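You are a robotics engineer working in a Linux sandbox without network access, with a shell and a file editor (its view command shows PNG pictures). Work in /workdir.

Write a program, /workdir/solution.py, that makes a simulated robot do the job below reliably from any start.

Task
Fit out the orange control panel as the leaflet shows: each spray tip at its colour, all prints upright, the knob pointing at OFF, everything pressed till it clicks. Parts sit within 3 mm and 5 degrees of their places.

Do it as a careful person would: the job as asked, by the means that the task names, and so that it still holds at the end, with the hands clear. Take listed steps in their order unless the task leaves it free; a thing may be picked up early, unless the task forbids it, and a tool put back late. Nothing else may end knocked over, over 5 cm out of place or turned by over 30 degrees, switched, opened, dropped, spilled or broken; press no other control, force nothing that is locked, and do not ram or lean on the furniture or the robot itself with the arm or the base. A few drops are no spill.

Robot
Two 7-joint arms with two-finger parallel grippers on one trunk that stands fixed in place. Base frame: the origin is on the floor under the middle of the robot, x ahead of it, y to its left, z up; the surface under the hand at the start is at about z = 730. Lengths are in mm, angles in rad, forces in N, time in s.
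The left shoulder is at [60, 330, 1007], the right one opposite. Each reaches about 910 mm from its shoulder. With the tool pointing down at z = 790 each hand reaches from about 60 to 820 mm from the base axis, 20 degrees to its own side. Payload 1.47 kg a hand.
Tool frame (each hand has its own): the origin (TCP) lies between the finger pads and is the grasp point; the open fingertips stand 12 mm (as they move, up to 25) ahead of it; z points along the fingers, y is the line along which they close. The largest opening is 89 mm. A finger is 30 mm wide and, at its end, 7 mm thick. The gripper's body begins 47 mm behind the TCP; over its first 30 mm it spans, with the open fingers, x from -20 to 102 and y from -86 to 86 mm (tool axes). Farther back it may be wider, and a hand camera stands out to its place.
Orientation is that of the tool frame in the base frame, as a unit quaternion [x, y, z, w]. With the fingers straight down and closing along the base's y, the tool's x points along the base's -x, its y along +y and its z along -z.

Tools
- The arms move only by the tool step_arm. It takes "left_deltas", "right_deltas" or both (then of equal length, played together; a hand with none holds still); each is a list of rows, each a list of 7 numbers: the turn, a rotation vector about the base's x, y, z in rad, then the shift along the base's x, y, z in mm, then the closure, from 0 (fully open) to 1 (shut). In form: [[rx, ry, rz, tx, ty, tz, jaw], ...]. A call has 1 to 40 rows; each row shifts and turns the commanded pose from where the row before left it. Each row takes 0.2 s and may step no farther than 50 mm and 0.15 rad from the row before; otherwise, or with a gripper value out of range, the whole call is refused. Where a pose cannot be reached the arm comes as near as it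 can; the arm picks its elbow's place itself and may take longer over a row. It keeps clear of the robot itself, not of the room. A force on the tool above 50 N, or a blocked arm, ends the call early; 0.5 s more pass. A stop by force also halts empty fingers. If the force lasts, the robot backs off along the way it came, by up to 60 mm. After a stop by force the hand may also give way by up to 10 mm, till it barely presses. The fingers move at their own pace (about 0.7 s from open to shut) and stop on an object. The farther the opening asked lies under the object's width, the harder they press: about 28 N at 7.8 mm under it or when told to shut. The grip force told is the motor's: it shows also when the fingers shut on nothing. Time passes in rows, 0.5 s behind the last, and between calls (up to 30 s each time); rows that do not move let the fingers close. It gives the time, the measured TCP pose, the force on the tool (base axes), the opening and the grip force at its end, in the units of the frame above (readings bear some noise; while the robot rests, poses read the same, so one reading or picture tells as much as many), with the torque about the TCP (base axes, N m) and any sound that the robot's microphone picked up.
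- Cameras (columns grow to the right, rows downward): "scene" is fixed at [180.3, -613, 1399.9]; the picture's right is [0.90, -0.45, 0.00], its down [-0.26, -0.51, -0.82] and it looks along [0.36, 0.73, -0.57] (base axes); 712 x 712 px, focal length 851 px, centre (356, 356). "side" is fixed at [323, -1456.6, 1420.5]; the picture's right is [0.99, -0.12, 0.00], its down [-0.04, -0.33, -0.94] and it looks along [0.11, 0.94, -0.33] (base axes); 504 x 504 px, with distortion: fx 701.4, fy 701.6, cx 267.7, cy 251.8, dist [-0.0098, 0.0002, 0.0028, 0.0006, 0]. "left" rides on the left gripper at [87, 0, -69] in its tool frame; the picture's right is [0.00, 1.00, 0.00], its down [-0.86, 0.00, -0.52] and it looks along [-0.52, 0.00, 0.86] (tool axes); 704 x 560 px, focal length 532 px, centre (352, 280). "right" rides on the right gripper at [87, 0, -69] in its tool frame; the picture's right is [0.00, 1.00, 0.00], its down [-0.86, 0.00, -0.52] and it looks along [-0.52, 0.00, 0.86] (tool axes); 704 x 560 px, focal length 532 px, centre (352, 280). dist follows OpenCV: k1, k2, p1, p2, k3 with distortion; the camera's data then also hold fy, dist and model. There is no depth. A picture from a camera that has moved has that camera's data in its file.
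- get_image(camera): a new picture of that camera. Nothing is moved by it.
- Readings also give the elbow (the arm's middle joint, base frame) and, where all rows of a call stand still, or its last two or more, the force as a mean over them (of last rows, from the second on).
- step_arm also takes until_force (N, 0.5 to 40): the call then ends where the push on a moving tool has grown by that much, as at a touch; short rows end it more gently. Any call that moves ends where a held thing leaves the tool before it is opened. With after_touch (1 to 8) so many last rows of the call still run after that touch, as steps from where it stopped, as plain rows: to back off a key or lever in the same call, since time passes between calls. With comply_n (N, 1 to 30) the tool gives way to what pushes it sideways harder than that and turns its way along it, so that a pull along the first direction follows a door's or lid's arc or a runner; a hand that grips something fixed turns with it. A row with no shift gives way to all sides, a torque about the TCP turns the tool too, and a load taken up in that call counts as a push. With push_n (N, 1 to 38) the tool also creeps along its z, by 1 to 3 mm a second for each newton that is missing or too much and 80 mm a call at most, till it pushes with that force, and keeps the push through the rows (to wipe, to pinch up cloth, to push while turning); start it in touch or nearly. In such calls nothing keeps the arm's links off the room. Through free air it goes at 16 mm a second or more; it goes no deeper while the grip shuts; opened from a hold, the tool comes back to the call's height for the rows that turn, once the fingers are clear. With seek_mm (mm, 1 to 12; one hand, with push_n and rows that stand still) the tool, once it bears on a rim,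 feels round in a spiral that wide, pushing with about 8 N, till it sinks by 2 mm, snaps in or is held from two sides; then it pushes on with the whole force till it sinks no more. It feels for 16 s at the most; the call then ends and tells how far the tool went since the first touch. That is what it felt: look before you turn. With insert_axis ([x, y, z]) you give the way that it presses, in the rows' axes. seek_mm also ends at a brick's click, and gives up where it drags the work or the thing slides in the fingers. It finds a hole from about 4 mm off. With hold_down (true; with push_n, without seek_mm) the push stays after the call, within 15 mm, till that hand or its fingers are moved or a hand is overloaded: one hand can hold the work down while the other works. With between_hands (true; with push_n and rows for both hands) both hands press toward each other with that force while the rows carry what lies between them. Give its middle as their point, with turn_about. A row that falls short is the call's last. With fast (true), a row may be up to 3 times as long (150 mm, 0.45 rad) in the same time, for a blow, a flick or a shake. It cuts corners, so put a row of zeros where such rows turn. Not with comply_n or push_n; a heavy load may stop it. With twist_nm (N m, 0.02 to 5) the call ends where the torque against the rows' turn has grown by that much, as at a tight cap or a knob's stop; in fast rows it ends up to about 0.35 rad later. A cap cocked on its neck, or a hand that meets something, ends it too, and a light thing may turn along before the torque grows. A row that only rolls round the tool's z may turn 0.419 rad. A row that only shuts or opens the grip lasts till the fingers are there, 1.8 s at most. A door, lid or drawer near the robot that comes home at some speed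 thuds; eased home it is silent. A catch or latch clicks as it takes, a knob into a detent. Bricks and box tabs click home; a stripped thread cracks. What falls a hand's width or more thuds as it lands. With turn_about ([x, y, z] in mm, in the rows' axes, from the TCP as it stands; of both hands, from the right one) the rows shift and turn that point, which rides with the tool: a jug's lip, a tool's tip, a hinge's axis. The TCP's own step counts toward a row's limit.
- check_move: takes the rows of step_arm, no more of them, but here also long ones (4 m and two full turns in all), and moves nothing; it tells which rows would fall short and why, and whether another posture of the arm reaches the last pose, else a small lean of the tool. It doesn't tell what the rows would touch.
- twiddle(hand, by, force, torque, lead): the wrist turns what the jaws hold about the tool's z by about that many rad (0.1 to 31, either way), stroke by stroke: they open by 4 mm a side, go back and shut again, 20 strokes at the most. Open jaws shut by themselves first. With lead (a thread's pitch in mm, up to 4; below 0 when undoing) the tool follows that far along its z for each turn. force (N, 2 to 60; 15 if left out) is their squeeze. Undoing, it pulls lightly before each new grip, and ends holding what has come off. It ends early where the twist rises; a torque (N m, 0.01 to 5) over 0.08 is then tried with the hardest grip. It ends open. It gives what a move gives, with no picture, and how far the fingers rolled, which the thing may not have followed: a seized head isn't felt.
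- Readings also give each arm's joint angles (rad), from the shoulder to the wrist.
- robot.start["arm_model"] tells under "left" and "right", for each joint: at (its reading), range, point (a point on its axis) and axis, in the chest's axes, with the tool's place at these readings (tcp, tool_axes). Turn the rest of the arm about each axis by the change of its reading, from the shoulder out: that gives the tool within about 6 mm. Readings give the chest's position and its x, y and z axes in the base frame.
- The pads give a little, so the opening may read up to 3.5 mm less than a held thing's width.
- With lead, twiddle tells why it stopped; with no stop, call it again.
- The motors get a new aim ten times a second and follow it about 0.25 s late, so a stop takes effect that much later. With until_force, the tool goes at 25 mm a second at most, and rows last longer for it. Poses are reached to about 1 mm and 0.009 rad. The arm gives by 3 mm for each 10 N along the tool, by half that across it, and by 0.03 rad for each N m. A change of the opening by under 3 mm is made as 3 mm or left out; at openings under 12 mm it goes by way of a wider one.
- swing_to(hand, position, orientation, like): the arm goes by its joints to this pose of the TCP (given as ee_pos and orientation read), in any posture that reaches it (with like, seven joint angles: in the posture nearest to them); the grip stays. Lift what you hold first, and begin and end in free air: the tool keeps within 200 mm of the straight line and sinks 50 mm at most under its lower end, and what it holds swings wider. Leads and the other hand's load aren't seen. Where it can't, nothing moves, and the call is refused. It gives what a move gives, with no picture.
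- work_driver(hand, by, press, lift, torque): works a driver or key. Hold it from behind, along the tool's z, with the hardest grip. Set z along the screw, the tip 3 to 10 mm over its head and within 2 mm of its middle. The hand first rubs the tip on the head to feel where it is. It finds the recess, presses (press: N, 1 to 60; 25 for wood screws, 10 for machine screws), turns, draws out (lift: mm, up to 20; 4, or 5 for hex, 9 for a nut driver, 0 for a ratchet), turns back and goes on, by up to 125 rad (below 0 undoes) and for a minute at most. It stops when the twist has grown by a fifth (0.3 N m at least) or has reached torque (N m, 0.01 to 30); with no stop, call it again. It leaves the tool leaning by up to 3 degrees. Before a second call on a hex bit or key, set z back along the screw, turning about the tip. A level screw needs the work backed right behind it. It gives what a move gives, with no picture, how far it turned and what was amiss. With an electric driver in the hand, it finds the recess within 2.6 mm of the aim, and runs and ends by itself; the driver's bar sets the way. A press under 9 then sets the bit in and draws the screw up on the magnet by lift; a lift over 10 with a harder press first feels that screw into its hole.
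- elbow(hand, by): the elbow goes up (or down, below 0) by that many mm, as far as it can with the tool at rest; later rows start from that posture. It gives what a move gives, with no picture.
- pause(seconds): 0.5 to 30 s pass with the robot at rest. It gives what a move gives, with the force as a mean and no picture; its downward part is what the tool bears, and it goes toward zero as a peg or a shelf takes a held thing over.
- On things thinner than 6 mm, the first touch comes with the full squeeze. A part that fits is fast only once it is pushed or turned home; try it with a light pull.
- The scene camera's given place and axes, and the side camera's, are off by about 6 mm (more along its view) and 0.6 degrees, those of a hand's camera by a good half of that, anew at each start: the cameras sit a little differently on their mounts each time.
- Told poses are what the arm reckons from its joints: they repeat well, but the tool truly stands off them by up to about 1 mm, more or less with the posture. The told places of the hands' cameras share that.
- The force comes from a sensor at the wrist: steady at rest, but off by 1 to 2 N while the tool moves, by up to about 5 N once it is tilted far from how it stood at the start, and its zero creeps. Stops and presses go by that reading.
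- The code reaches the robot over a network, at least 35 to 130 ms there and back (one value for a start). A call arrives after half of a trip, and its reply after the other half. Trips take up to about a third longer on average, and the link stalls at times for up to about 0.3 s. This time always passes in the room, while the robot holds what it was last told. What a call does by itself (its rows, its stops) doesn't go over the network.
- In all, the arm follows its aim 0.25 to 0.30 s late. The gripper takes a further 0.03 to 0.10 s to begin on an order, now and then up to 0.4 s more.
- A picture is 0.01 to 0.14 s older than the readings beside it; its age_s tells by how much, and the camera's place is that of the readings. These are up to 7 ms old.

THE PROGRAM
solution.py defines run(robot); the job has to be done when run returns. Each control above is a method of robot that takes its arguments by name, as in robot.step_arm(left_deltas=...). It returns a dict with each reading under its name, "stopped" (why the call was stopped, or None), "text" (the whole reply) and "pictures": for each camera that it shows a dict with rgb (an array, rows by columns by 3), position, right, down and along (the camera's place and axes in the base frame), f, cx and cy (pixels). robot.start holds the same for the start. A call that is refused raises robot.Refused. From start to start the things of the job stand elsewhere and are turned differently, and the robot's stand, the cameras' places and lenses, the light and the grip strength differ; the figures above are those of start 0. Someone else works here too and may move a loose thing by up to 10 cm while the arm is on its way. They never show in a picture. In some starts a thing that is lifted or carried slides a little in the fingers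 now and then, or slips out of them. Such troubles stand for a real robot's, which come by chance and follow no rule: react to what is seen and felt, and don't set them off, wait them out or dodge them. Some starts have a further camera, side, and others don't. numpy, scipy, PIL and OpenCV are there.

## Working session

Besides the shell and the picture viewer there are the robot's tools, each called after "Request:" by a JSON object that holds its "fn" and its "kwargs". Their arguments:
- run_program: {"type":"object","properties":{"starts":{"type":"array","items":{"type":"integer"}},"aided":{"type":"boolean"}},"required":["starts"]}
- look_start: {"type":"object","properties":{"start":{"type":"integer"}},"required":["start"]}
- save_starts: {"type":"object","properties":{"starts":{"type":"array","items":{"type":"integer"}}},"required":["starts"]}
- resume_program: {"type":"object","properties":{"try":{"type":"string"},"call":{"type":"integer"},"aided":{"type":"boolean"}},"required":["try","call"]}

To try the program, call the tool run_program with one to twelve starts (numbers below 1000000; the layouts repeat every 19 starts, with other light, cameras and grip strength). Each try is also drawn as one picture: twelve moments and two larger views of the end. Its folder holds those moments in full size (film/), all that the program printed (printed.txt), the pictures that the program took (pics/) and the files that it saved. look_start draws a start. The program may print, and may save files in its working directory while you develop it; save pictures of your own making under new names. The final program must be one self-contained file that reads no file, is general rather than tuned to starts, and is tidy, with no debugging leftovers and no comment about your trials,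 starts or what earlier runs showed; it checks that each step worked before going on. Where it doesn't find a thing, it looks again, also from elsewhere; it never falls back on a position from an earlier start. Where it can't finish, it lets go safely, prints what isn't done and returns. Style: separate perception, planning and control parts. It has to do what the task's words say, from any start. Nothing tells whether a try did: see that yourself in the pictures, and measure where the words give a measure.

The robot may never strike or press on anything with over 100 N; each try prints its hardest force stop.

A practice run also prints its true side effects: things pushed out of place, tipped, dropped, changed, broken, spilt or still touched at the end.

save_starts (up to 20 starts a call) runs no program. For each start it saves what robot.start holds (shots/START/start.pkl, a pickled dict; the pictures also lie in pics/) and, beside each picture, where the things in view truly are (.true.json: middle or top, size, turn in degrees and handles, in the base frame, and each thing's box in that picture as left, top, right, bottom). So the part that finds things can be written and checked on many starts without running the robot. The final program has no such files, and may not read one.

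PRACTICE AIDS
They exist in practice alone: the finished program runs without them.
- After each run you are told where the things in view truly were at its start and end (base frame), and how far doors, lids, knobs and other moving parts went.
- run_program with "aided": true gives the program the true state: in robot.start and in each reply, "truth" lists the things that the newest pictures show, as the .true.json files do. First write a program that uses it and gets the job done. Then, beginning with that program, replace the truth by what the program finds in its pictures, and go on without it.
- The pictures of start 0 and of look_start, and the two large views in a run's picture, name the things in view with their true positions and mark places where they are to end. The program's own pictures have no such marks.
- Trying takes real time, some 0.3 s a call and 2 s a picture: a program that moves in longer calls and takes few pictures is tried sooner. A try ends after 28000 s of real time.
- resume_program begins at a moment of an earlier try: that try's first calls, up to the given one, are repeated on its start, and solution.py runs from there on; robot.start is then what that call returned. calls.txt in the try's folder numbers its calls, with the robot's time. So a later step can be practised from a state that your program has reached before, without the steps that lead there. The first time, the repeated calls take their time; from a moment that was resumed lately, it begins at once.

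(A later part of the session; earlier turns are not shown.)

View /workdir/runs/040_start106/film.png

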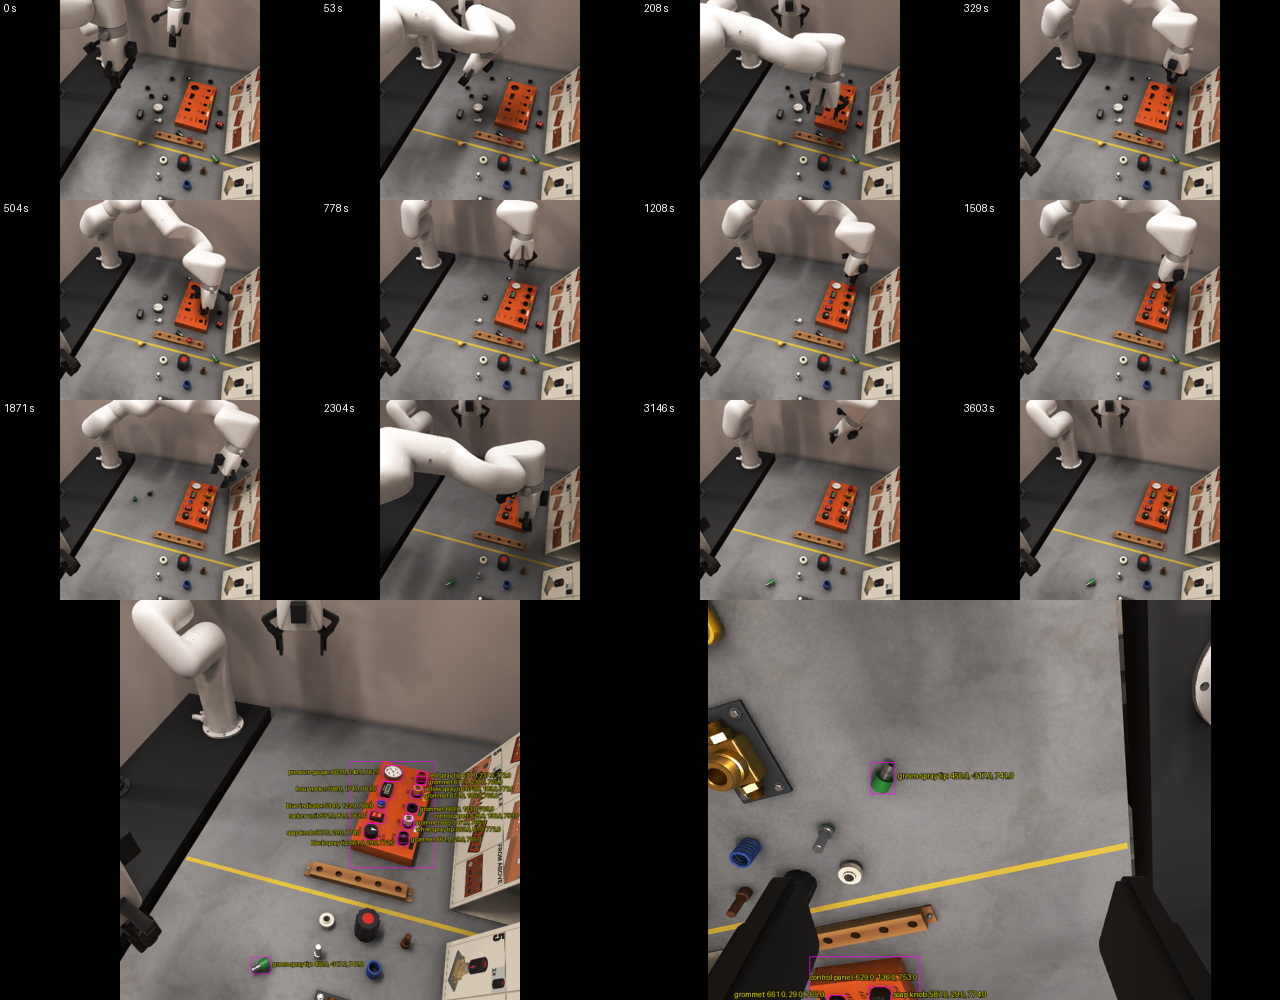

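View /workdir/runs/040_start107/film.png

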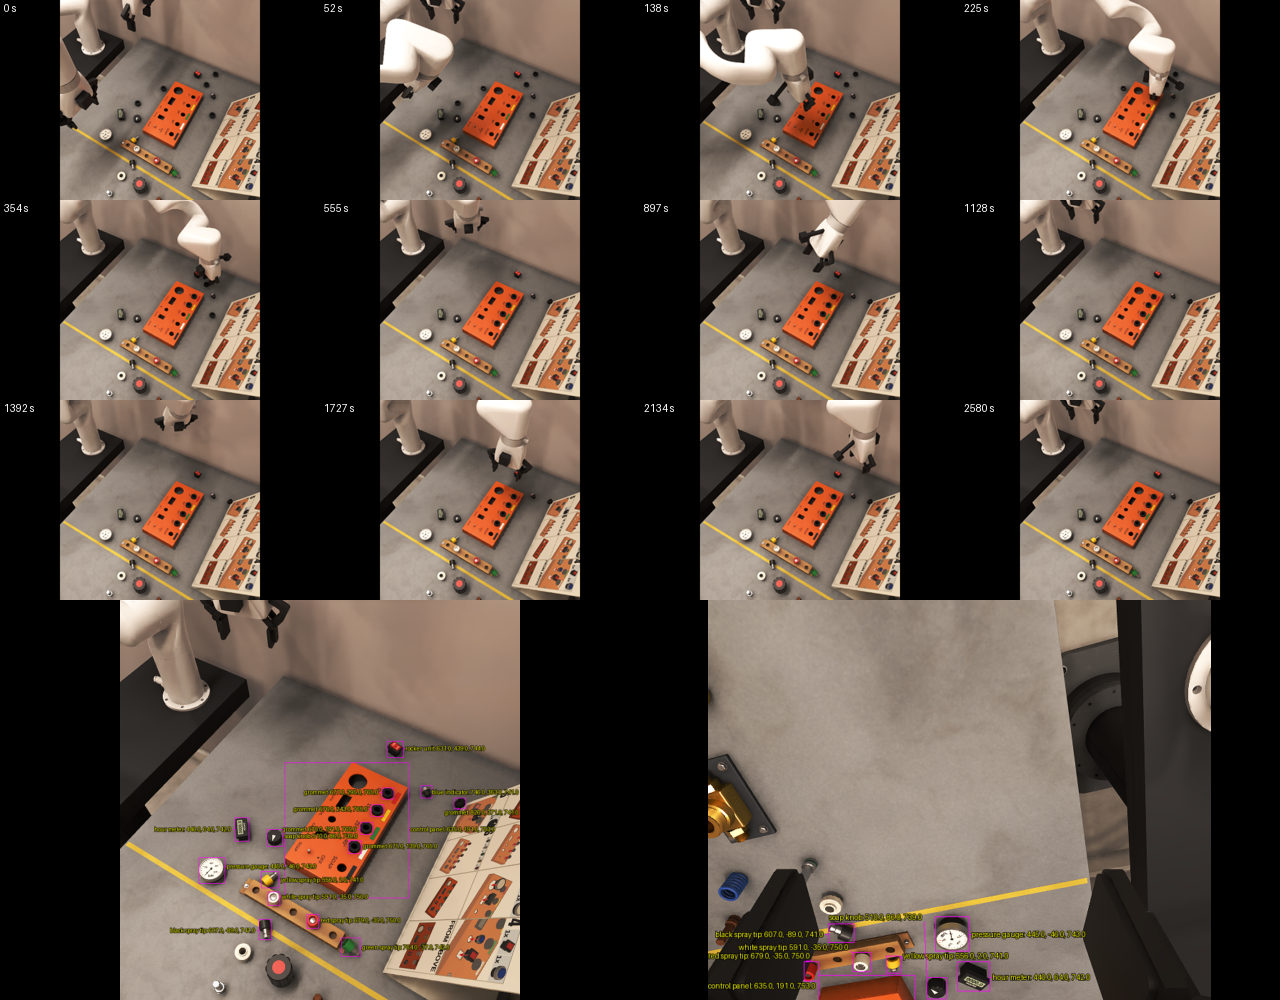

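```bash
cd /workdir && cat src/80_job.py
```

```text
class Fitter:
    """Takes, carries, inserts and presses parts, and checks each of these."""

    def __init__(self, hands, bench):
        self.hands, self.bench = hands, bench
        self.last_hold = None

    def planner(self, but=None):
        return PartPlanner({name: hand.planner for name, hand in self.hands.items()}, self.bench, but)

    def go_over(self, hold):
        hand, self.last_hold = self.hands[hold.hand], hold
        hand.take_over()
        hand.swing(moved(hold.tool, PartPlanner.LIFT * UP), hold.posture)
        return hand

    def aim_at(self, hand, part, hold, planned):
        """Look at the part again: the tool's pose for the hold now, or None if that needs a new plan."""
        view = hand.look()
        seen = sight_closely(part, view)
        note('seen', seen.score, twist_between(part.pose, seen.pose))
        part.looks += 1
        if seen.score < (0.2 if part.is_inspected or part.looks > 1 else 0.3) or part.looks > 10:
            self.bench.loose.remove(part)
            self.bench.false_leads.append(part)
            raise Setback(f"the {part.kind.name} isn't where it was")
        part.pose = seen.pose
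        sight_neighbours(self.bench, part, view)
        tool = part.pose @ inverse(planned) @ hold.tool
        if gap_xy(planned, part.pose) > 10 or np.linalg.norm(turn_between(planned, part.pose)) > 0.15:
            return None
        return tool if np.isfinite(self.planner(part).room_for(tool[None], hold.opening)[0]) else None

    def take(self, part, hold):
        """Pick the part up; False if it lies otherwise than was planned for."""
        kind, grasp, planned = part.kind, hold.grasp, part.pose
        self.hands[hold.hand].set_opening(max(hold.opening + 15, 60))
        hand = self.go_over(hold)
        tool = self.aim_at(hand, part, hold, planned)
        if tool is not None:
            hand.lower_to(moved(tool, 40 * UP))
            tool = self.aim_at(hand, part, hold, planned)
        if tool is None:
            hand.line(moved(hold.tool, PartPlanner.LIFT * UP))
            return False
        self.bench.loose.remove(part)
        hand.set_opening(hold.opening)
        hand.lower_to(moved(tool, 25 * UP))
        hand.settle(moved(tool, 25 * UP))
        hand.lower_to(moved(hand.aim, -25 * UP))
        hand.settle(tool, 0.6, 3)
        hand.set_opening(grasp.width - 10)
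        hand.rest()
        note('grip', hand.opening, grasp.width, hand.squeeze, hand.force, twist_between(tool, hand.pose))
        if not hand.has_grip or abs(hand.opening - grasp.width) > (15 if grasp.is_rough or kind.is_soft else 3.5):
            raise Setback(f"the fingers missed the {kind.name}")
        held = inverse(turn(z=hold.spin * kind.has_print) @ grasp.pose)
        held[[0, 2], 3] = (inverse(hand.pose) @ part.pose)[[0, 2], 3]
        if not hand.pull_free(20):
            raise Setback(f"the {kind.name} is stuck")
        hand.load = Load(kind, held, hand.pose[2, :3].copy())
        hand.rise(PartPlanner.LIFT - 20)
        return True

    def shove(self, part, transfer):
        """Slide the part over the table with the shut fingers."""
        self.hands[transfer.take.hand].set_opening(0)
        hand, way = self.go_over(transfer.take), transfer.leave.tool[:3, 3] - transfer.take.tool[:3, 3]
        planned = part.pose
        tool = self.aim_at(hand, part, transfer.take, planned)
        if tool is not None:
            hand.lower_to(tool)
            hand.line(moved(tool, way), pace=4.0, until_force=5)
            note('shoved', twist_between(tool, hand.pose), hand.force)
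            part.pose = moved(transfer.pose, (hand.pose[:3, 3] - transfer.leave.tool[:3, 3]) * (1, 1, 0))
            hand.line(moved(hand.aim, -5 * unit(way)))
            hand.rise(PartPlanner.LIFT)

    @staticmethod
    def look_at_load(hand):
        view = hand.look()
        hand.load.pose = sight_in_hand(hand.load, view)
        return view

    def put_down(self, hold, pose):
        """Set the held part on the table at the pose. Returns where it should now be seen."""
        hand = self.go_over(hold)
        kind, tool = hand.load.kind, hold.tool
        if not hold.grasp.is_rough:
            self.look_at_load(hand)
            exact = spun_like(pose, tool @ hand.load.pose) @ inverse(hand.load.pose)
            if np.linalg.norm(turn_between(tool, exact)) < 0.3:
                tool = exact
        pose = spun_like(pose, tool @ hand.load.pose)
        hand.lower_to(moved(tool, 14 * UP))
        hand.feel_down(18, 2.5)
        note('down', twist_between(tool, hand.pose), hand.stopped is not None)
        hand.let_go(hold.opening)
        pose = moved(pose, (hand.pose[:3, 3] - tool[:3, 3]) * (1, 1, 0))
        hand.rise(PartPlanner.LIFT)
        return Sighting(kind, pose, 1.0)

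    def set_aside(self, hand):
        """Put down a part that can't go where it was meant to."""
        grasp = Grasp(inverse(hand.load.pose), hand.opening)
        if way := self.planner().way_down(hand.name, hand.load.kind, grasp):
            self.put_down(*way)
        else:
            hand.leave_below()

    def track_panel(self, view, held=()):
        panel, support = find_panel(self.bench, view, held)
        note('panel', support, twist_between(self.bench.panel, panel))
        if support < 0.35:
            raise Setback("the panel isn't where it was")
        self.bench.panel = panel

    def aim_for_seat(self, hand, seat, hold):
        """Look at the held part and the panel: the tool's pose with the part home."""
        kind, view = seat.kind, self.look_at_load(hand)
        self.track_panel(view, [(kind.shape, hand.pose @ hand.load.pose)])
        goal = self.bench.panel @ seat.local
        home = (goal if kind.has_print else spun_like(goal, hold.tool @ hand.load.pose)) @ inverse(hand.load.pose)
        room = self.planner().room_for(moved(home, (0.6 * kind.entry + 1) * UP)[None], hand.opening)[0]
        if np.isinf(room) or np.linalg.norm(turn_between(hold.tool, home)) > 0.35:
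            raise Setback(f"the {kind.name} lies badly in the fingers")
        return home

    @staticmethod
    def work_in(hand, home):
        """Ease the held part into its hole, feeling round for it where it catches; False if it doesn't go."""
        kind, stalled = hand.load.kind, False
        hand.feel_down(kind.entry + 1.5, 3)
        note('touch', twist_between(home, hand.pose), hand.force, hand.stopped is not None)
        while (left := hand.pose[2, 3] - home[2, 3]) > kind.well_in + 0.7:
            if seeks := stalled or left > kind.entry - 1:
                hand.push(10, seek_mm=3)
            else:
                hand.push(7, comply_n=1)
            note('seek' if seeks else 'push', twist_between(home, hand.pose), hand.force)
            stalled = hand.pose[2, 3] - home[2, 3] > left - 0.7
            if stalled and left < 0.6 * kind.entry:
                break
            if stalled and seeks:
                return False
        hand.ease_off()
        return True

    def holds_upright(self, hand):
        """False if the part has tipped in the fingers, so that the hand has gone down without it."""
        self.look_at_load(hand)
        note('lean', hand.load.kind.name, np.degrees(np.arccos((hand.pose @ hand.load.pose)[2, 2].clip(-1, 1))))
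        return (hand.pose @ hand.load.pose)[2, 2] > np.cos(0.25)

    def insert(self, seat, hold):
        """Bring the held part into its seat, as far as it slides."""
        hand, entry = self.go_over(hold), seat.kind.entry
        for heights in ((25, 4, 1.5), (4, 1.5), (4, 1.5)):
            for height in heights:
                home = self.aim_for_seat(hand, seat, hold)
                hand.lower_to(moved(home, (entry + height) * UP))
            hand.settle(moved(home, (entry + 1.5) * UP), 0.25, 8)
            note('hover', twist_between(home, hand.pose))
            clicks = hand.clicks
            if self.work_in(hand, home) and self.holds_upright(hand):
                hand.let_go(hold.opening)
                seat.filled, seat.has_clicked, seat.presses = True, hand.clicks > clicks, 0
                hand.rise(PartPlanner.LIFT - 10)
                return
            hand.rise(home[2, 3] + entry + 20 - hand.pose[2, 3])
        raise Setback(f"the {seat.kind.name} didn't go in")

    def hold_to_press(self, seat):
        """The handiest hold on a seated part. Open fingers would slide off it along the line in which the arm gives."""
        def cost(hold):
            hand = self.hands[hold.hand]
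            slide = (hold.opening > 0) * abs(hold.tool[:3, 1] @ hand.inward(hold.tool))
            way = np.abs(hold.posture - hand.joints).max() + hand.is_parked
            return hold.cost + hold.grasp.cost + 0.5 * slide + 0.1 * way

        pose = self.bench.panel @ seat.local
        if not (holds := self.planner(seat).holds(seat.kind, pose, presses_of(seat.kind), tilt_cost=0.8)):
            raise Setback(f"no hand has room to press the {seat.kind.name}")
        return min(holds, key=cost)

    def check_print(self, seat, view):
        """A part whose print isn't upright counts as loose again, so that it is taken out and put in anew."""
        seen = sight_seated(self.bench, seat, view)
        note('seated', seen.score, twist_between(self.bench.panel @ seat.local, seen.pose))
        if seen.score > 0.3 and abs(turn_between(self.bench.panel, seen.pose)[2]) > 0.06:
            seat.filled = False
            self.bench.loose.insert(0, seen)
            raise Setback(f"the {seat.kind.name} isn't upright")

    def touch_head(self, seat):
        """Set the fingertips on the seated part. Returns the hand, and its pose with the part home."""
        kind, planned, hold = seat.kind, self.bench.panel, self.hold_to_press(seat)
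        self.hands[hold.hand].set_opening(hold.opening)
        hand = self.go_over(hold)
        view = hand.look()
        self.track_panel(view)
        if kind.has_print:
            self.check_print(seat, view)
        home = self.bench.panel @ inverse(planned) @ hold.tool
        hand.lower_to(moved(home, (kind.entry + 8) * UP))
        hand.settle(moved(home, (kind.entry + 8) * UP))
        hand.feel_down(kind.entry + 12, 3)
        note('top', twist_between(home, hand.pose), hand.force)
        return hand, home

    def press(self, seat):
        """Press on the part until it has clicked and is down. One that stays up three times is put in anew."""
        hand, home = self.touch_head(seat)
        kind, clicks, spot = seat.kind, hand.clicks, hand.pose[:3, 3]
        seat.presses += 1

        def proud():
            return hand.pose[2, 3] - home[2, 3]

        for _ in range(3):
            hand.push(7)
            note('   7', twist_between(home, hand.pose), hand.force)
            if proud() < kind.well_in + 0.5:
                break
        seat.filled = seat.has_clicked or hand.clicks > clicks or -4 < proud() < kind.well_in + 2
        if not seat.filled:
            raise Setback(f"the {kind.name} doesn't sit in its seat")
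        for force in (17, 21, 25, 30, 36):
            hand.push(force, over=spot)
            note('  ', force, twist_between(home, hand.pose), hand.force)
            seat.has_clicked |= hand.clicks > clicks
            if proud() < (2 if seat.has_clicked else -4):
                break
        seat.has_clicked &= proud() < 2.5
        seat.filled = proud() < 2.5 or seat.presses < 3
        seat.home = seat.has_clicked or (seat.presses > 1 and -4 < proud() < 1)
        hand.rise(PartPlanner.LIFT + 15)
        if not seat.home:
            raise Setback(f"the {kind.name} hasn't clicked")

    def withdraw(self, hand):
        """Bring a hand up from wherever a setback left it, and put down what it still holds."""
        if self.last_hold:
            self.bench.bad_holds.append(self.last_hold.tool)
            self.last_hold = None
        if hand.has_grip and not hand.load:
            hand.set_opening(hand.opening + 10)
        hand.get_clear()
        if hand.load:
            self.set_aside(hand)


# =============================================================================
# The job
# =============================================================================


class Job:
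    MOST_SETBACKS = 8
    MOST_MOVES = 200

    def __init__(self, robot):
        self.bench = Bench(Room())
        self.hands = {name: Hand(robot, name, self.bench.room) for name in ("left", "right")}
        for hand, other in itertools.permutations(self.hands.values()):
            hand.other = other
            hand.planner.parked_arm = other.planner.outline(other.planner.rest_posture)
        self.scout = Scout(self.hands, self.bench)
        self.fitter = Fitter(self.hands, self.bench)

    def parts_for(self, seats):
        """The loose parts for these seats. One that has fallen on the panel is in the way, and goes first."""
        parts = [part for part in self.bench.loose if any(seat.kind is part.kind for seat in seats)]
        return list(filter(self.bench.is_on_panel, parts))[:1] or parts

    def next_move(self, seats):
        """The easiest way to bring a part to one of the seats: (seat, part, transfers), or None."""
        moves, parts = [], self.parts_for(seats)
        for seat in seats:
            kind, goal = seat.kind, self.bench.panel @ seat.local
            own = [part for part in parts if part.kind is kind]
            if not own or any(other.kind is kind for other, _, _ in moves):
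                continue
            at_seat = self.fitter.planner(own[0]).holds_at_seat(kind, goal)
            for part in own:
                most = min((cost_of(route) for _, _, route in moves), default=np.inf)
                if route := self.fitter.planner(part).route(kind, part.pose, at_seat, goal, most):
                    moves.append((seat, part, route))
        return moves[-1] if moves else None

    def free_a_part(self, seats):
        """Slide one of the seats' parts out of a place where it can't be taken."""
        for part in self.parts_for(seats):
            if transfer := self.fitter.planner(part).shove(part):
                note('== shove', part.kind.name, part.pose[:3, 3], transfer.pose[:3, 3], transfer.take.hand, pitch_of(transfer.take.grasp))
                self.fitter.shove(part, transfer)
                return
        raise Setback(f"no part can be brought to {seats[0]}")

    def advance(self, seats):
        """One move toward filling the seats of a step."""
        if started := [seat for seat in seats if seat.filled]:
            self.fitter.press(started[0])
        elif move := self.next_move(seats):
            self.bring(*move)
        else:
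            self.free_a_part(seats)

    def bring(self, seat, part, route):
        """The first transfer of the part's route to the seat."""
        note('==', seat.kind.name, part.pose[:3, 3], 'up%.0f'%np.degrees(np.arccos(part.pose[2,2].clip(-1,1))), [(t.take.hand, pitch_of(t.take.grasp), round(t.cost, 1)) for t in route])
        if not self.fitter.take(part, route[0].take):
            return
        if len(route) > 1:
            self.bench.loose.insert(0, self.fitter.put_down(route[0].leave, route[0].pose))
        else:
            self.fitter.insert(seat, route[0].leave)

    def open_seats(self):
        """What is left of the first step that isn't done."""
        return next(filter(None, ([seat for seat in step if not seat.home] for step in self.bench.steps)), [])

    def recover(self):
        hand = min(self.hands.values(), key=lambda hand: hand.is_parked)
        self.fitter.withdraw(hand)
        if self.bench.first_clutter:
            self.scout.look_again(hand)

    def work(self):
        """Go on until the job is done, or until setbacks keep one seat from being filled."""
        setbacks, troubled = Counter(), False
        for _ in range(self.MOST_MOVES):
            progress = sum(seat.home for seat in self.bench.seats)
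            try:
                if troubled:
                    self.recover()
                    troubled = False
                elif not self.bench.first_clutter:
                    self.hands["right"].park()
                    self.hands["left"].raise_elbow()
                    self.scout.survey()
                elif self.open_seats():
                    self.advance(self.open_seats())
                else:
                    return
            except TROUBLES as trouble:
                print(f"Setback: {trouble}.")
                note('SETBACK', repr(trouble), '' if isinstance(trouble, Setback) else __import__('traceback').format_exc())
                setbacks[progress] += 1
                troubled = True
                if setbacks[progress] > self.MOST_SETBACKS:
                    return

    def finish(self):
        for hand in sorted(self.hands.values(), key=lambda hand: hand.is_parked):
            for action in (self.fitter.withdraw, Hand.leave_below, Hand.park):
                try:
                    action(hand)
                except TROUBLES as trouble:
                    print(f"While withdrawing: {trouble}.")
        undone = [str(seat) for seat in self.bench.seats if not seat.home] if self.bench.steps else ["everything"]
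        print("Not done: " + "; ".join(undone) + "." if undone else "The panel is fitted out.")


def run(robot):
    job = Job(robot)
    job.work()
    job.finish()
```

```bash
cd /workdir && cat src/70_scout.py src/38_bench.py
```

```text
class Scout:
    """Takes the hand cameras round the bench and keeps what is known of it up to date."""

    YAWS = {"right": (0, 0.4, 0.8, 1.2), "left": (0, 0.9, -0.9, 1.3, -1.3)}
    FIRST_SWEEP = (370, 550, 730), {"right": (-170, 30), "left": (230, 400)}
    OTHER_SWEEP = (300, 460, 640, 800), {"right": (-310, -90), "left": (120, 310, 470)}
    SIDES = ((0, 0.45, 290), (1.57, 0.35, 290), (-1.57, 0.6, 290), (2.6, 0.5, 260), (-2.6, 0.75, 260))

    def __init__(self, hands, bench):
        self.hands, self.bench = hands, bench

    def view_of(self, hand, target, distance, slants, yaws):
        """A picture of the target from the first of the given directions that the hand can take, or None."""
        poses = viewing_poses(target, distance, slants, yaws)
        postures, found = hand.planner.postures(poses)
        outline = spread(poses, hand.planner.HAND)
        found &= (self.bench.room.distance(outline).min(1) > 25) & (outline[..., 2].min(1) > TABLE_Z + 100)
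        for k in np.flatnonzero(found):
            if hand.way_to(postures[k]):
                with suppress(NoWay):
                    hand.swing(poses[k], postures[k])
                    return hand.look()
        return None

    def views_round(self, hand, target, sides=SIDES):
        """Pictures of the target from several sides, each given as (yaw, slant, distance)."""
        hand.take_over()
        hand.set_opening(FULL_OPENING)
        views = [self.view_of(hand, target, distance, slant + 0.15 * np.arange(4), yaw + np.array([0, 0.4, -0.4]))
                 for yaw, slant, distance in sides]
        return list(filter(None, views))

    def sweep(self, xs, rows):
        """Pictures of the whole bench from above."""
        views = []
        for name, hand in sorted(self.hands.items(), key=lambda entry: (entry[1].is_parked, entry[0] == "left")):
            hand.take_over()
            hand.set_opening(FULL_OPENING)
            targets = [(x, y, TABLE_Z + 10) for k, y in enumerate(rows[name]) for x in xs[::(-1) ** k]]
            own = [self.view_of(hand, target, 340, (0, 0.2, 0.4, 0.55, 0.7), self.YAWS[name]) for target in targets]
            own = list(filter(None, own))
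            if own and not hand.camera.tint.any():
                learn_tint(hand.camera, own)
            views += own
        if not views:
            raise Setback("no hand can get a view of the bench")
        return views

    def place_panel(self, views):
        pose, score = find_slab(PANEL, views)
        note('slab', score, pose[:3, 3], np.degrees(heading(pose)))
        if score < 0.3:
            raise Setback("the panel wasn't found")
        self.bench.panel = pose

    def place_rack(self, views):
        pose, score = find_slab(RACK, views)
        note('rack', score, pose[:3, 3], np.degrees(heading(pose)))
        self.bench.rack = pose if score > 0.25 else self.bench.rack

    def panel_fits(self, views):
        """The views that show the panel well, each as (view, fit)."""
        shape, freedom = Assembly(self.bench.fitted_panel()), (5, 5, 5, 0.01, 0.01, 0.02)
        guesses = [self.bench.panel @ shift(z=height) for height in (-6, 0, 6)]
        fits = [fit_edges(shape, best_fit(PANEL, guesses, [view], 14, freedom)[0], [view], freedom, (7, 5, 3, 2, 1.5))
                for view in views]
        note('fits', [(round(fit.support, 2), fit.count) for fit in fits])
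        sightings = [(view, fit) for view, fit in zip(views, fits) if fit.support > 0.5 and fit.count > 300]
        if len(sightings) < 2:
            raise Setback("the panel isn't where it was")
        return sightings

    def calibrate(self, hand):
        """Learn where the hand's camera truly sits, by viewing the panel from several sides. Returns the views."""
        views = self.views_round(hand, self.bench.panel[:3, 3])
        for _ in range(2):
            hand.camera.mount, self.bench.panel = calibrate_mount(self.panel_fits(views), self.bench.panel)
        return views

    def survey(self):
        """The first look at everything."""
        bench = self.bench
        views = self.sweep(*self.FIRST_SWEEP)
        bench.room.edge_x = find_table_edge(views) or bench.room.edge_x
        bench.room.wall_y = find_wall(views) or np.inf
        bench.room.leaflets = find_leaflets(views) or bench.room.leaflets
        self.place_panel(views)
        close = [view for name in ("left", "right") for view in self.calibrate(self.hands[name])]
        self.place_rack(views)
        bench.steps = leaflet_steps(read_labels(bench.panel, close))
        views, bench.loose = views + close, []
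        bench.adopt([seen for kind in KINDS for seen in find_laid_out(bench, kind, views)], 0.42)
        self.take_stock(views)
        bench.first_clutter = bench.clutter

    def look_again(self, hand):
        """Look at the place under the hand, where something went wrong, and then at everything."""
        spot = np.r_[hand.pose[:2, 3], TABLE_Z + 10]
        views = self.views_round(hand, spot, self.SIDES[:3]) + self.sweep(*self.FIRST_SWEEP)
        self.place_panel(views)
        self.place_rack(views)
        views += self.views_round(self.hands["left"], self.bench.panel[:3, 3])
        self.bench.loose = [part for part in self.bench.loose if is_borne_out(part, views)]
        self.take_stock(views)

    def inspect(self, lead):
        """Look at a lead from several sides: the sighting that this gives, or None."""
        views = []
        for hand in sorted(self.hands.values(), key=lambda hand: np.linalg.norm(lead.middle - hand.kin.shoulder)):
            if len(views) < 3:
                views += self.views_round(hand, lead.middle)
        if len(views) < 2:
            return None
        floor = self.bench.floor_under(lead.middle)
        seen = sight_all_round(lead, floor, self.bench.without_known(views, floor))
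        note('inspect', lead.kind.name, lead.score, lead.middle, len(views), *([seen.score, seen.middle, 'up%.0f'%np.degrees(np.arccos(seen.pose[2,2].clip(-1,1)))] if seen else []))
        return seen and replace(seen, is_inspected=True)

    def search(self, kind, views, least):
        """Inspect the best leads on a missing kind, until one is surely it; else take the best that is good enough."""
        bench, leads, sightings = self.bench, find_leads(self.bench, kind, views), []
        while leads and len(sightings) < 3 and kind in bench.missing():
            lead = max(leads, key=bench.promise)
            if bench.merit(lead) < 0.1:
                break
            sightings.append(self.inspect(lead))
            bench.adopt(sightings, 0.42)
            bench.false_leads += [lead] * (kind in bench.missing())
            leads = [other for other in leads if not other.overlaps(lead)]
        bench.adopt(sightings, least)

    def find_missing(self, views, least):
        if kinds := self.bench.missing():
            for kind in kinds:
                self.search(kind, views, least)
            self.bench.map_clutter(views)

    def take_stock(self, views):
        """Map the clutter and find the missing parts, if need be from elsewhere too."""
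        self.bench.map_clutter(views)
        self.find_missing(views, 0.33)
        if self.bench.missing():
            views = views + self.sweep(*self.OTHER_SWEEP)
            self.bench.map_clutter(views)
            self.find_missing(views, 0.22)
        note('stock', [(p.kind.name, round(p.score, 2), p.middle.round().tolist()) for p in self.bench.loose], [k.name for k in self.bench.missing()])
@dataclass(eq=False)
class Seat:
    """A part's place on the panel, with its pose there and how far the work on it has come."""
    kind: Kind
    local: np.ndarray
    filled: bool = False
    has_clicked: bool = False
    presses: int = 0
    home: bool = False

    def __str__(self):
        return f"the {self.kind.name} at ({self.local[0, 3]:.0f}, {self.local[1, 3]:.0f}) on the panel"


def leaflet_steps(label_colours):
    """The seats, in the leaflet's steps."""
    def seats(*kinds):
        return [Seat(kind, shift(*SEATS[kind.name])) for kind in kinds]
    grommets = [Seat(GROMMET, shift(*hole)) for hole in TIP_HOLES]
    tips = [Seat(TIPS[colour], shift(*hole, GROMMET.shape.high)) for colour, hole in zip(label_colours, TIP_HOLES)]
    return [grommets, seats(METER, GAUGE), seats(ROCKER, INDICATOR), seats(KNOB), tips]


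@dataclass
class Bench:
    """What is known of the bench, with the sightings and the tool's poses that have led to setbacks."""
    room: object
    panel: np.ndarray = None
    rack: np.ndarray = None
    clutter: Clutter = None
    first_clutter: Clutter = None
    loose: list = field(default_factory=list)
    steps: list = field(default_factory=list)
    false_leads: list = field(default_factory=list)
    bad_holds: list = field(default_factory=list)

    @property
    def seats(self):
        return [seat for step in self.steps for seat in step]

    def fitted_panel(self, but=None):
        """The panel with what is on it, as (shape, pose in its frame)."""
        pieces = [(seat.kind.shape, seat.local) for seat in self.seats if seat.filled and seat is not but]
        bare_shaft = not any(shape is KNOB.shape for shape, _ in pieces)
        return [(PANEL, np.eye(4)), *pieces] + [(SHAFT, shift(*SEATS["knob"]))] * bare_shaft

    def things(self, but=None):
        """Everything known but one part or seat, as (shape, pose)."""
        things = [(shape, self.panel @ local) for shape, local in self.fitted_panel(but)]
        things += [(RACK, self.rack)] * (self.rack is not None)
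        return things + [(part.kind.shape, part.pose) for part in self.loose if part is not but]

    def without_known(self, views, floor):
        """The views with all that is known blanked out, but for what a missing part lies on at this height."""
        known = [(shape, pose) for shape, pose in self.things() if shape not in (PANEL, RACK) or pose[2, 3] != floor]
        return [view.without(known) for view in views]

    def solids(self, but=None):
        return [solid for thing in self.things(but) for solid in solids_of(*thing)]

    def missing(self):
        """The kinds of which fewer lie about than seats are empty."""
        return [kind for kind in KINDS if sum(part.kind is kind for part in self.loose)
                < sum(seat.kind is kind and not seat.filled for seat in self.seats)]

    def open_table(self):
        return (self.room.distance(MAP_POINTS) > 8) & (MAP_POINTS[..., 0] > self.room.edge_x + 10)

    def map_clutter(self, views):
        self.clutter = Clutter(views, self.things(), self.open_table())

    def bare(self, height):
        """Where on the map nothing known stands at this height over the table."""
        points = MAP_POINTS + height * UP
        return reduce(np.minimum, (solid.distance(points) for solid in self.solids())) > 3

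    def slabs(self):
        return [(PANEL, self.panel)] + [(RACK, self.rack)] * (self.rack is not None)

    def floor_under(self, point):
        """The height of what a part at this point rests on."""
        return next((pose[2, 3] for shape, pose in self.slabs()
                     if (np.abs(carry(inverse(pose), point)[:2]) < np.divide(shape.head.width, 2)).all()), TABLE_Z)

    def is_on_panel(self, part):
        return self.floor_under(part.middle) == self.panel[2, 3]

    def was_clutter(self, points):
        """Which points lie in the clutter that has stood from the start. The panel's shadow isn't taken for that."""
        if not self.first_clutter:
            return np.zeros(points.shape[:-1], bool)
        return (self.first_clutter.distance(points) < 2) & (solids_of(PANEL, self.panel)[0].distance(points) > 25)

    def merit(self, seen):
        """A sighting's score. It counts less far from the panel, and where clutter has stood from the start."""
        if any(map(seen.overlaps, self.loose)):
            return 0.0
        far_off = self.panel[1, 3] - seen.pose[1, 3] > 380
        is_old = self.was_clutter(carry(seen.pose, seen.kind.shape.rim_points)).mean() > 0.5
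        return seen.score * (0.5 if far_off or is_old else 1.0)

    def promise(self, lead):
        """A lead's merit, halved for each time that a closer look there was in vain."""
        return self.merit(lead) * 0.5 ** sum(old.kind is lead.kind and old.overlaps(lead) for old in self.false_leads)

    def seat_holding(self, part):
        """The empty seat that the part has dropped into, so that it only needs pressing; None if there is none."""
        for seat in self.seats:
            if seat.kind is part.kind and not seat.filled and not seat.presses:
                local = inverse(self.panel @ seat.local) @ part.pose
                if np.hypot(*local[:2, 3]) < 3 and local[2, 3] < part.kind.well_in + 1.5 and local[2, 2] > 0.99:
                    return seat
        return None

    def adopt(self, sightings, least):
        """Take the best sightings for the missing parts."""
        for seen in sorted(filter(None, sightings), key=self.merit, reverse=True):
            if self.merit(seen) > least and seen.kind in self.missing():
                if seat := self.seat_holding(seen):
                    seat.filled = True
                else:
                    self.loose.append(seen)


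def is_borne_out(part, views):
    seen = sight_at(part.kind, [part.pose], views, 4)
    return seen is None or seen.score > 0.2


def find_laid_out(bench, kind, views):
    """Sightings of the kind as it is laid out: in a usual rest on the table, or in the rack."""
    sightings = [sight_at(kind, guesses_at(kind, kind.usual_rests, spot, kind.cue[1]), views, 6)
                 for spot in cue_spots(kind, views, bench.open_table() & bench.bare(12))]
    if bench.rack is not None and kind in TIPS.values():
        sightings += [sight_at(kind, [bench.rack @ shift(*hole, -RACK_DEPTH) @ kind.standing], views, 3)
                      for hole in RACK_HOLES]
    return list(filter(None, sightings))


def find_in_hole(kind, home, views):
    """A sighting of the kind if it has dropped into its seat, stuck on its way in, or stands there on its head."""
    leans = [(0, 0), *circle(0, 0, 0.15)[::12], *circle(0, 0, 0.33)[::8]]
    guesses = [home @ shift(z=height) @ turn(*lean) for height in np.arange(1, kind.entry + 2, 2) for lean in leans]
    return sight_at(kind, guesses + [home @ kind.inverted], views, 6, LEANING)


def plain_top(shape, pose):
    """Where on the map a slab's top shows its own colour."""
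    eye, points = 1e5 * UP, carry(inverse(pose), MAP_POINTS)
    plain = np.linalg.norm(points, axis=-1) < shape.radius
    plain[plain] = shape.cast(eye, unit(points[plain] - eye))[1] == COLOURS.index(shape.head.colour)
    return ndimage.binary_erosion(plain, iterations=2)


def spots_on_table(bench, kind, views):
    """Places on the table that a part may have fallen to: new clutter, or its telltale colour."""
    points = MAP_POINTS + 6 * UP
    old = bench.was_clutter(points)
    return (spots_on((bench.clutter.distance(points) < 1) * (1 - 0.7 * old), kind.shape.radius, 5)
            + cue_spots(kind, views, bench.open_table() & bench.bare(12) & ~old)[:3])


def spots_on_slab(bench, kind, views, shape, pose):
    """Places on the panel or the rack where something unknown hides its colour."""
    level = pose[2, 3] - TABLE_Z
    blots = (1 - top_view(views, colour_layer(shape.head.colour), level + 10)) * plain_top(shape, pose)
    return spots_on(blots * bench.bare(level + 5), kind.shape.radius, 3)


def find_leads(bench, kind, views):
    """Rough sightings of the kind wherever it may have got to."""
    places = [(TABLE_Z, spots_on_table(bench, kind, views))]
    places += [(pose[2, 3], spots_on_slab(bench, kind, views, shape, pose)) for shape, pose in bench.slabs()]
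    leads = find_laid_out(bench, kind, views)
    for floor, spots in places:
        bare = bench.without_known(views, floor)
        leads += [sight_at(kind, guesses_at(kind, kind.all_rests + kind.propped, (*spot[:2], floor)), bare, 12)
                  for spot in spots]
    step = next(step for step in bench.steps if any(seat.kind is kind for seat in step))
    bare = bench.without_known(views, bench.panel[2, 3])
    leads += [find_in_hole(kind, bench.panel @ seat.local, bare) for seat in step if not seat.filled]
    return list(filter(None, leads))
```

```bash
cd /workdir && cat dev/notes.py && cat dev/exp.py && head -5 runs/040_start106/calls.txt | cut -c1-250 && grep -n -i "leaves\|left the\|slip" runs/040_start106/calls.txt | head; grep -n -i "leaves\|left the\|slip" runs/040_start107/calls.txt | head
```

```text
import pickle as _pk
def _fmt(x):
    if isinstance(x,np.ndarray):
        if x.shape==(6,): return '[%.1f %.1f %.1f|%.1f %.1f %.1f]'%(*x[:3],*np.degrees(x[3:]))
        return '['+' '.join('%.1f'%v for v in x.ravel())+']'
    if isinstance(x,(float,np.floating)): return '%.2f'%x
    return str(x).replace('np.float64','')
_calls=[0]; _out=open('notes.txt','w')
def note(*a): _out.write('%d '%_calls[0]+' '.join(map(_fmt,a))+'\n'); _out.flush()
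def pitch_of(g):
    if g.is_rough: return 'E%d_%d'%(round(np.degrees(np.arccos(abs(g.pose[2,1]).clip(0,1)))),g.width)
    return int(round(np.degrees(np.arctan2(g.pose[2,0],-g.pose[2,2]))))
class _Counting:
    def __init__(s,r): s._r=r
    def __getattr__(s,n):
        f=getattr(s._r,n)
        if n in('start','Refused'): return f
        def g(**k):
            _calls[0]+=1; r=f(**k)
            if r.get('heard'): note('HEARD',r['heard'])
            if r.get('stopped') and 'as was asked' not in r['stopped']: note('STOPPED',r['stopped'][:200])
            return r
        return g
_run=run
def run(robot):
    import traceback
    try: _run(_Counting(robot))
    except Exception: note(traceback.format_exc()[-900:]); print('CRASH')

import os as _os
_KN={k.name:k for k in KINDS}
def _save(job):
    b=job.bench
    if not hasattr(b.clutter,'_f'):
        b.clutter._f=_os.path.abspath('clutter%d.npz'%_calls[0]); np.savez_compressed(b.clutter._f,h=b.clutter.gaps)
    _pk.dump(dict(clutter=_os.path.basename(b.clutter._f),first=_os.path.basename(getattr(b.first_clutter,'_f','')),wall=b.room.wall_y,edge=b.room.edge_x,leaf=b.room.leaflets,panel=b.panel,rack=b.rack,loose=[(p.kind.name,p.pose,p.score) for p in b.loose],
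      seats=[(s.kind.name,s.filled,s.home) for s in b.seats],cams={n:(h.camera.mount,h.camera.tint,h.closure) for n,h in job.hands.items()}),open('state%d.pkl'%_calls[0],'wb'))
_nm=Job.next_move
def _next(self,*a): _save(self); return _nm(self,*a)
Job.next_move=_next
def _resume(d,c,state=None,patch=None):
    work=Job.work
    def do(job):
        S=_pk.load(open(f'/workdir/runs/{d}/state{state or c}.pkl','rb')); b=job.bench; _calls[0]=c
        b.room.wall_y,b.room.leaflets,b.panel,b.rack=S['wall'],S['leaf'],S['panel'],S['rack']
        b.room.edge_x=S.get('edge',245); b.loose=[Sighting(_KN[n],p,s) for n,p,s in S['loose']]
        b.steps=leaflet_steps([n.split()[0] for n,_,_ in S['seats'][-5:]])
        for s,(n,f,h) in zip(b.seats,S['seats']): s.filled,s.home=f,h
        for n,h in job.hands.items(): h.camera.mount,h.camera.tint,h.closure=S['cams'][n]
        def cl(f):
            x=Clutter.__new__(Clutter); g=np.load(f'/workdir/runs/{d}/{f}'); x.gaps=g['h'] if 'h' in g else np.uint8(np.where(g['g']==255,255,g['g']*.75+.5)); x.gaps=np.pad(x.gaps,((0,0),(len(MAP_X)-x.gaps.shape[1],0),(0,0)),constant_values=255); return x
        b.clutter=cl(S.get('clutter','clutter.npz')); b.first_clutter=cl(S.get('first') or S.get('clutter','clutter.npz'))
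        if patch: patch(job)
        work(job)
    Job.work=do
_look=Hand.look
def _look2(self):
    v=_look(self); open('views.pkl','ab').write(_pk.dumps((_calls[0],self.name,v.tool,v.opening,self.camera.mount.copy(),self.camera.tint.copy(),self.load and (self.load.kind.name,self.load.pose,self.load.up)))); return v
Hand.look=_look2
_rec=Job.recover
def _rec2(self):
    if sum(s.home for s in self.bench.seats)>=10: raise KeyError('stop')
    _rec(self)
Job.recover=_rec2
1 5.4 s swing_to
2 6.4 s step_arm
3 8.2 s swing_to
4 9.2 s step_arm
5 9.3 s get_image
```

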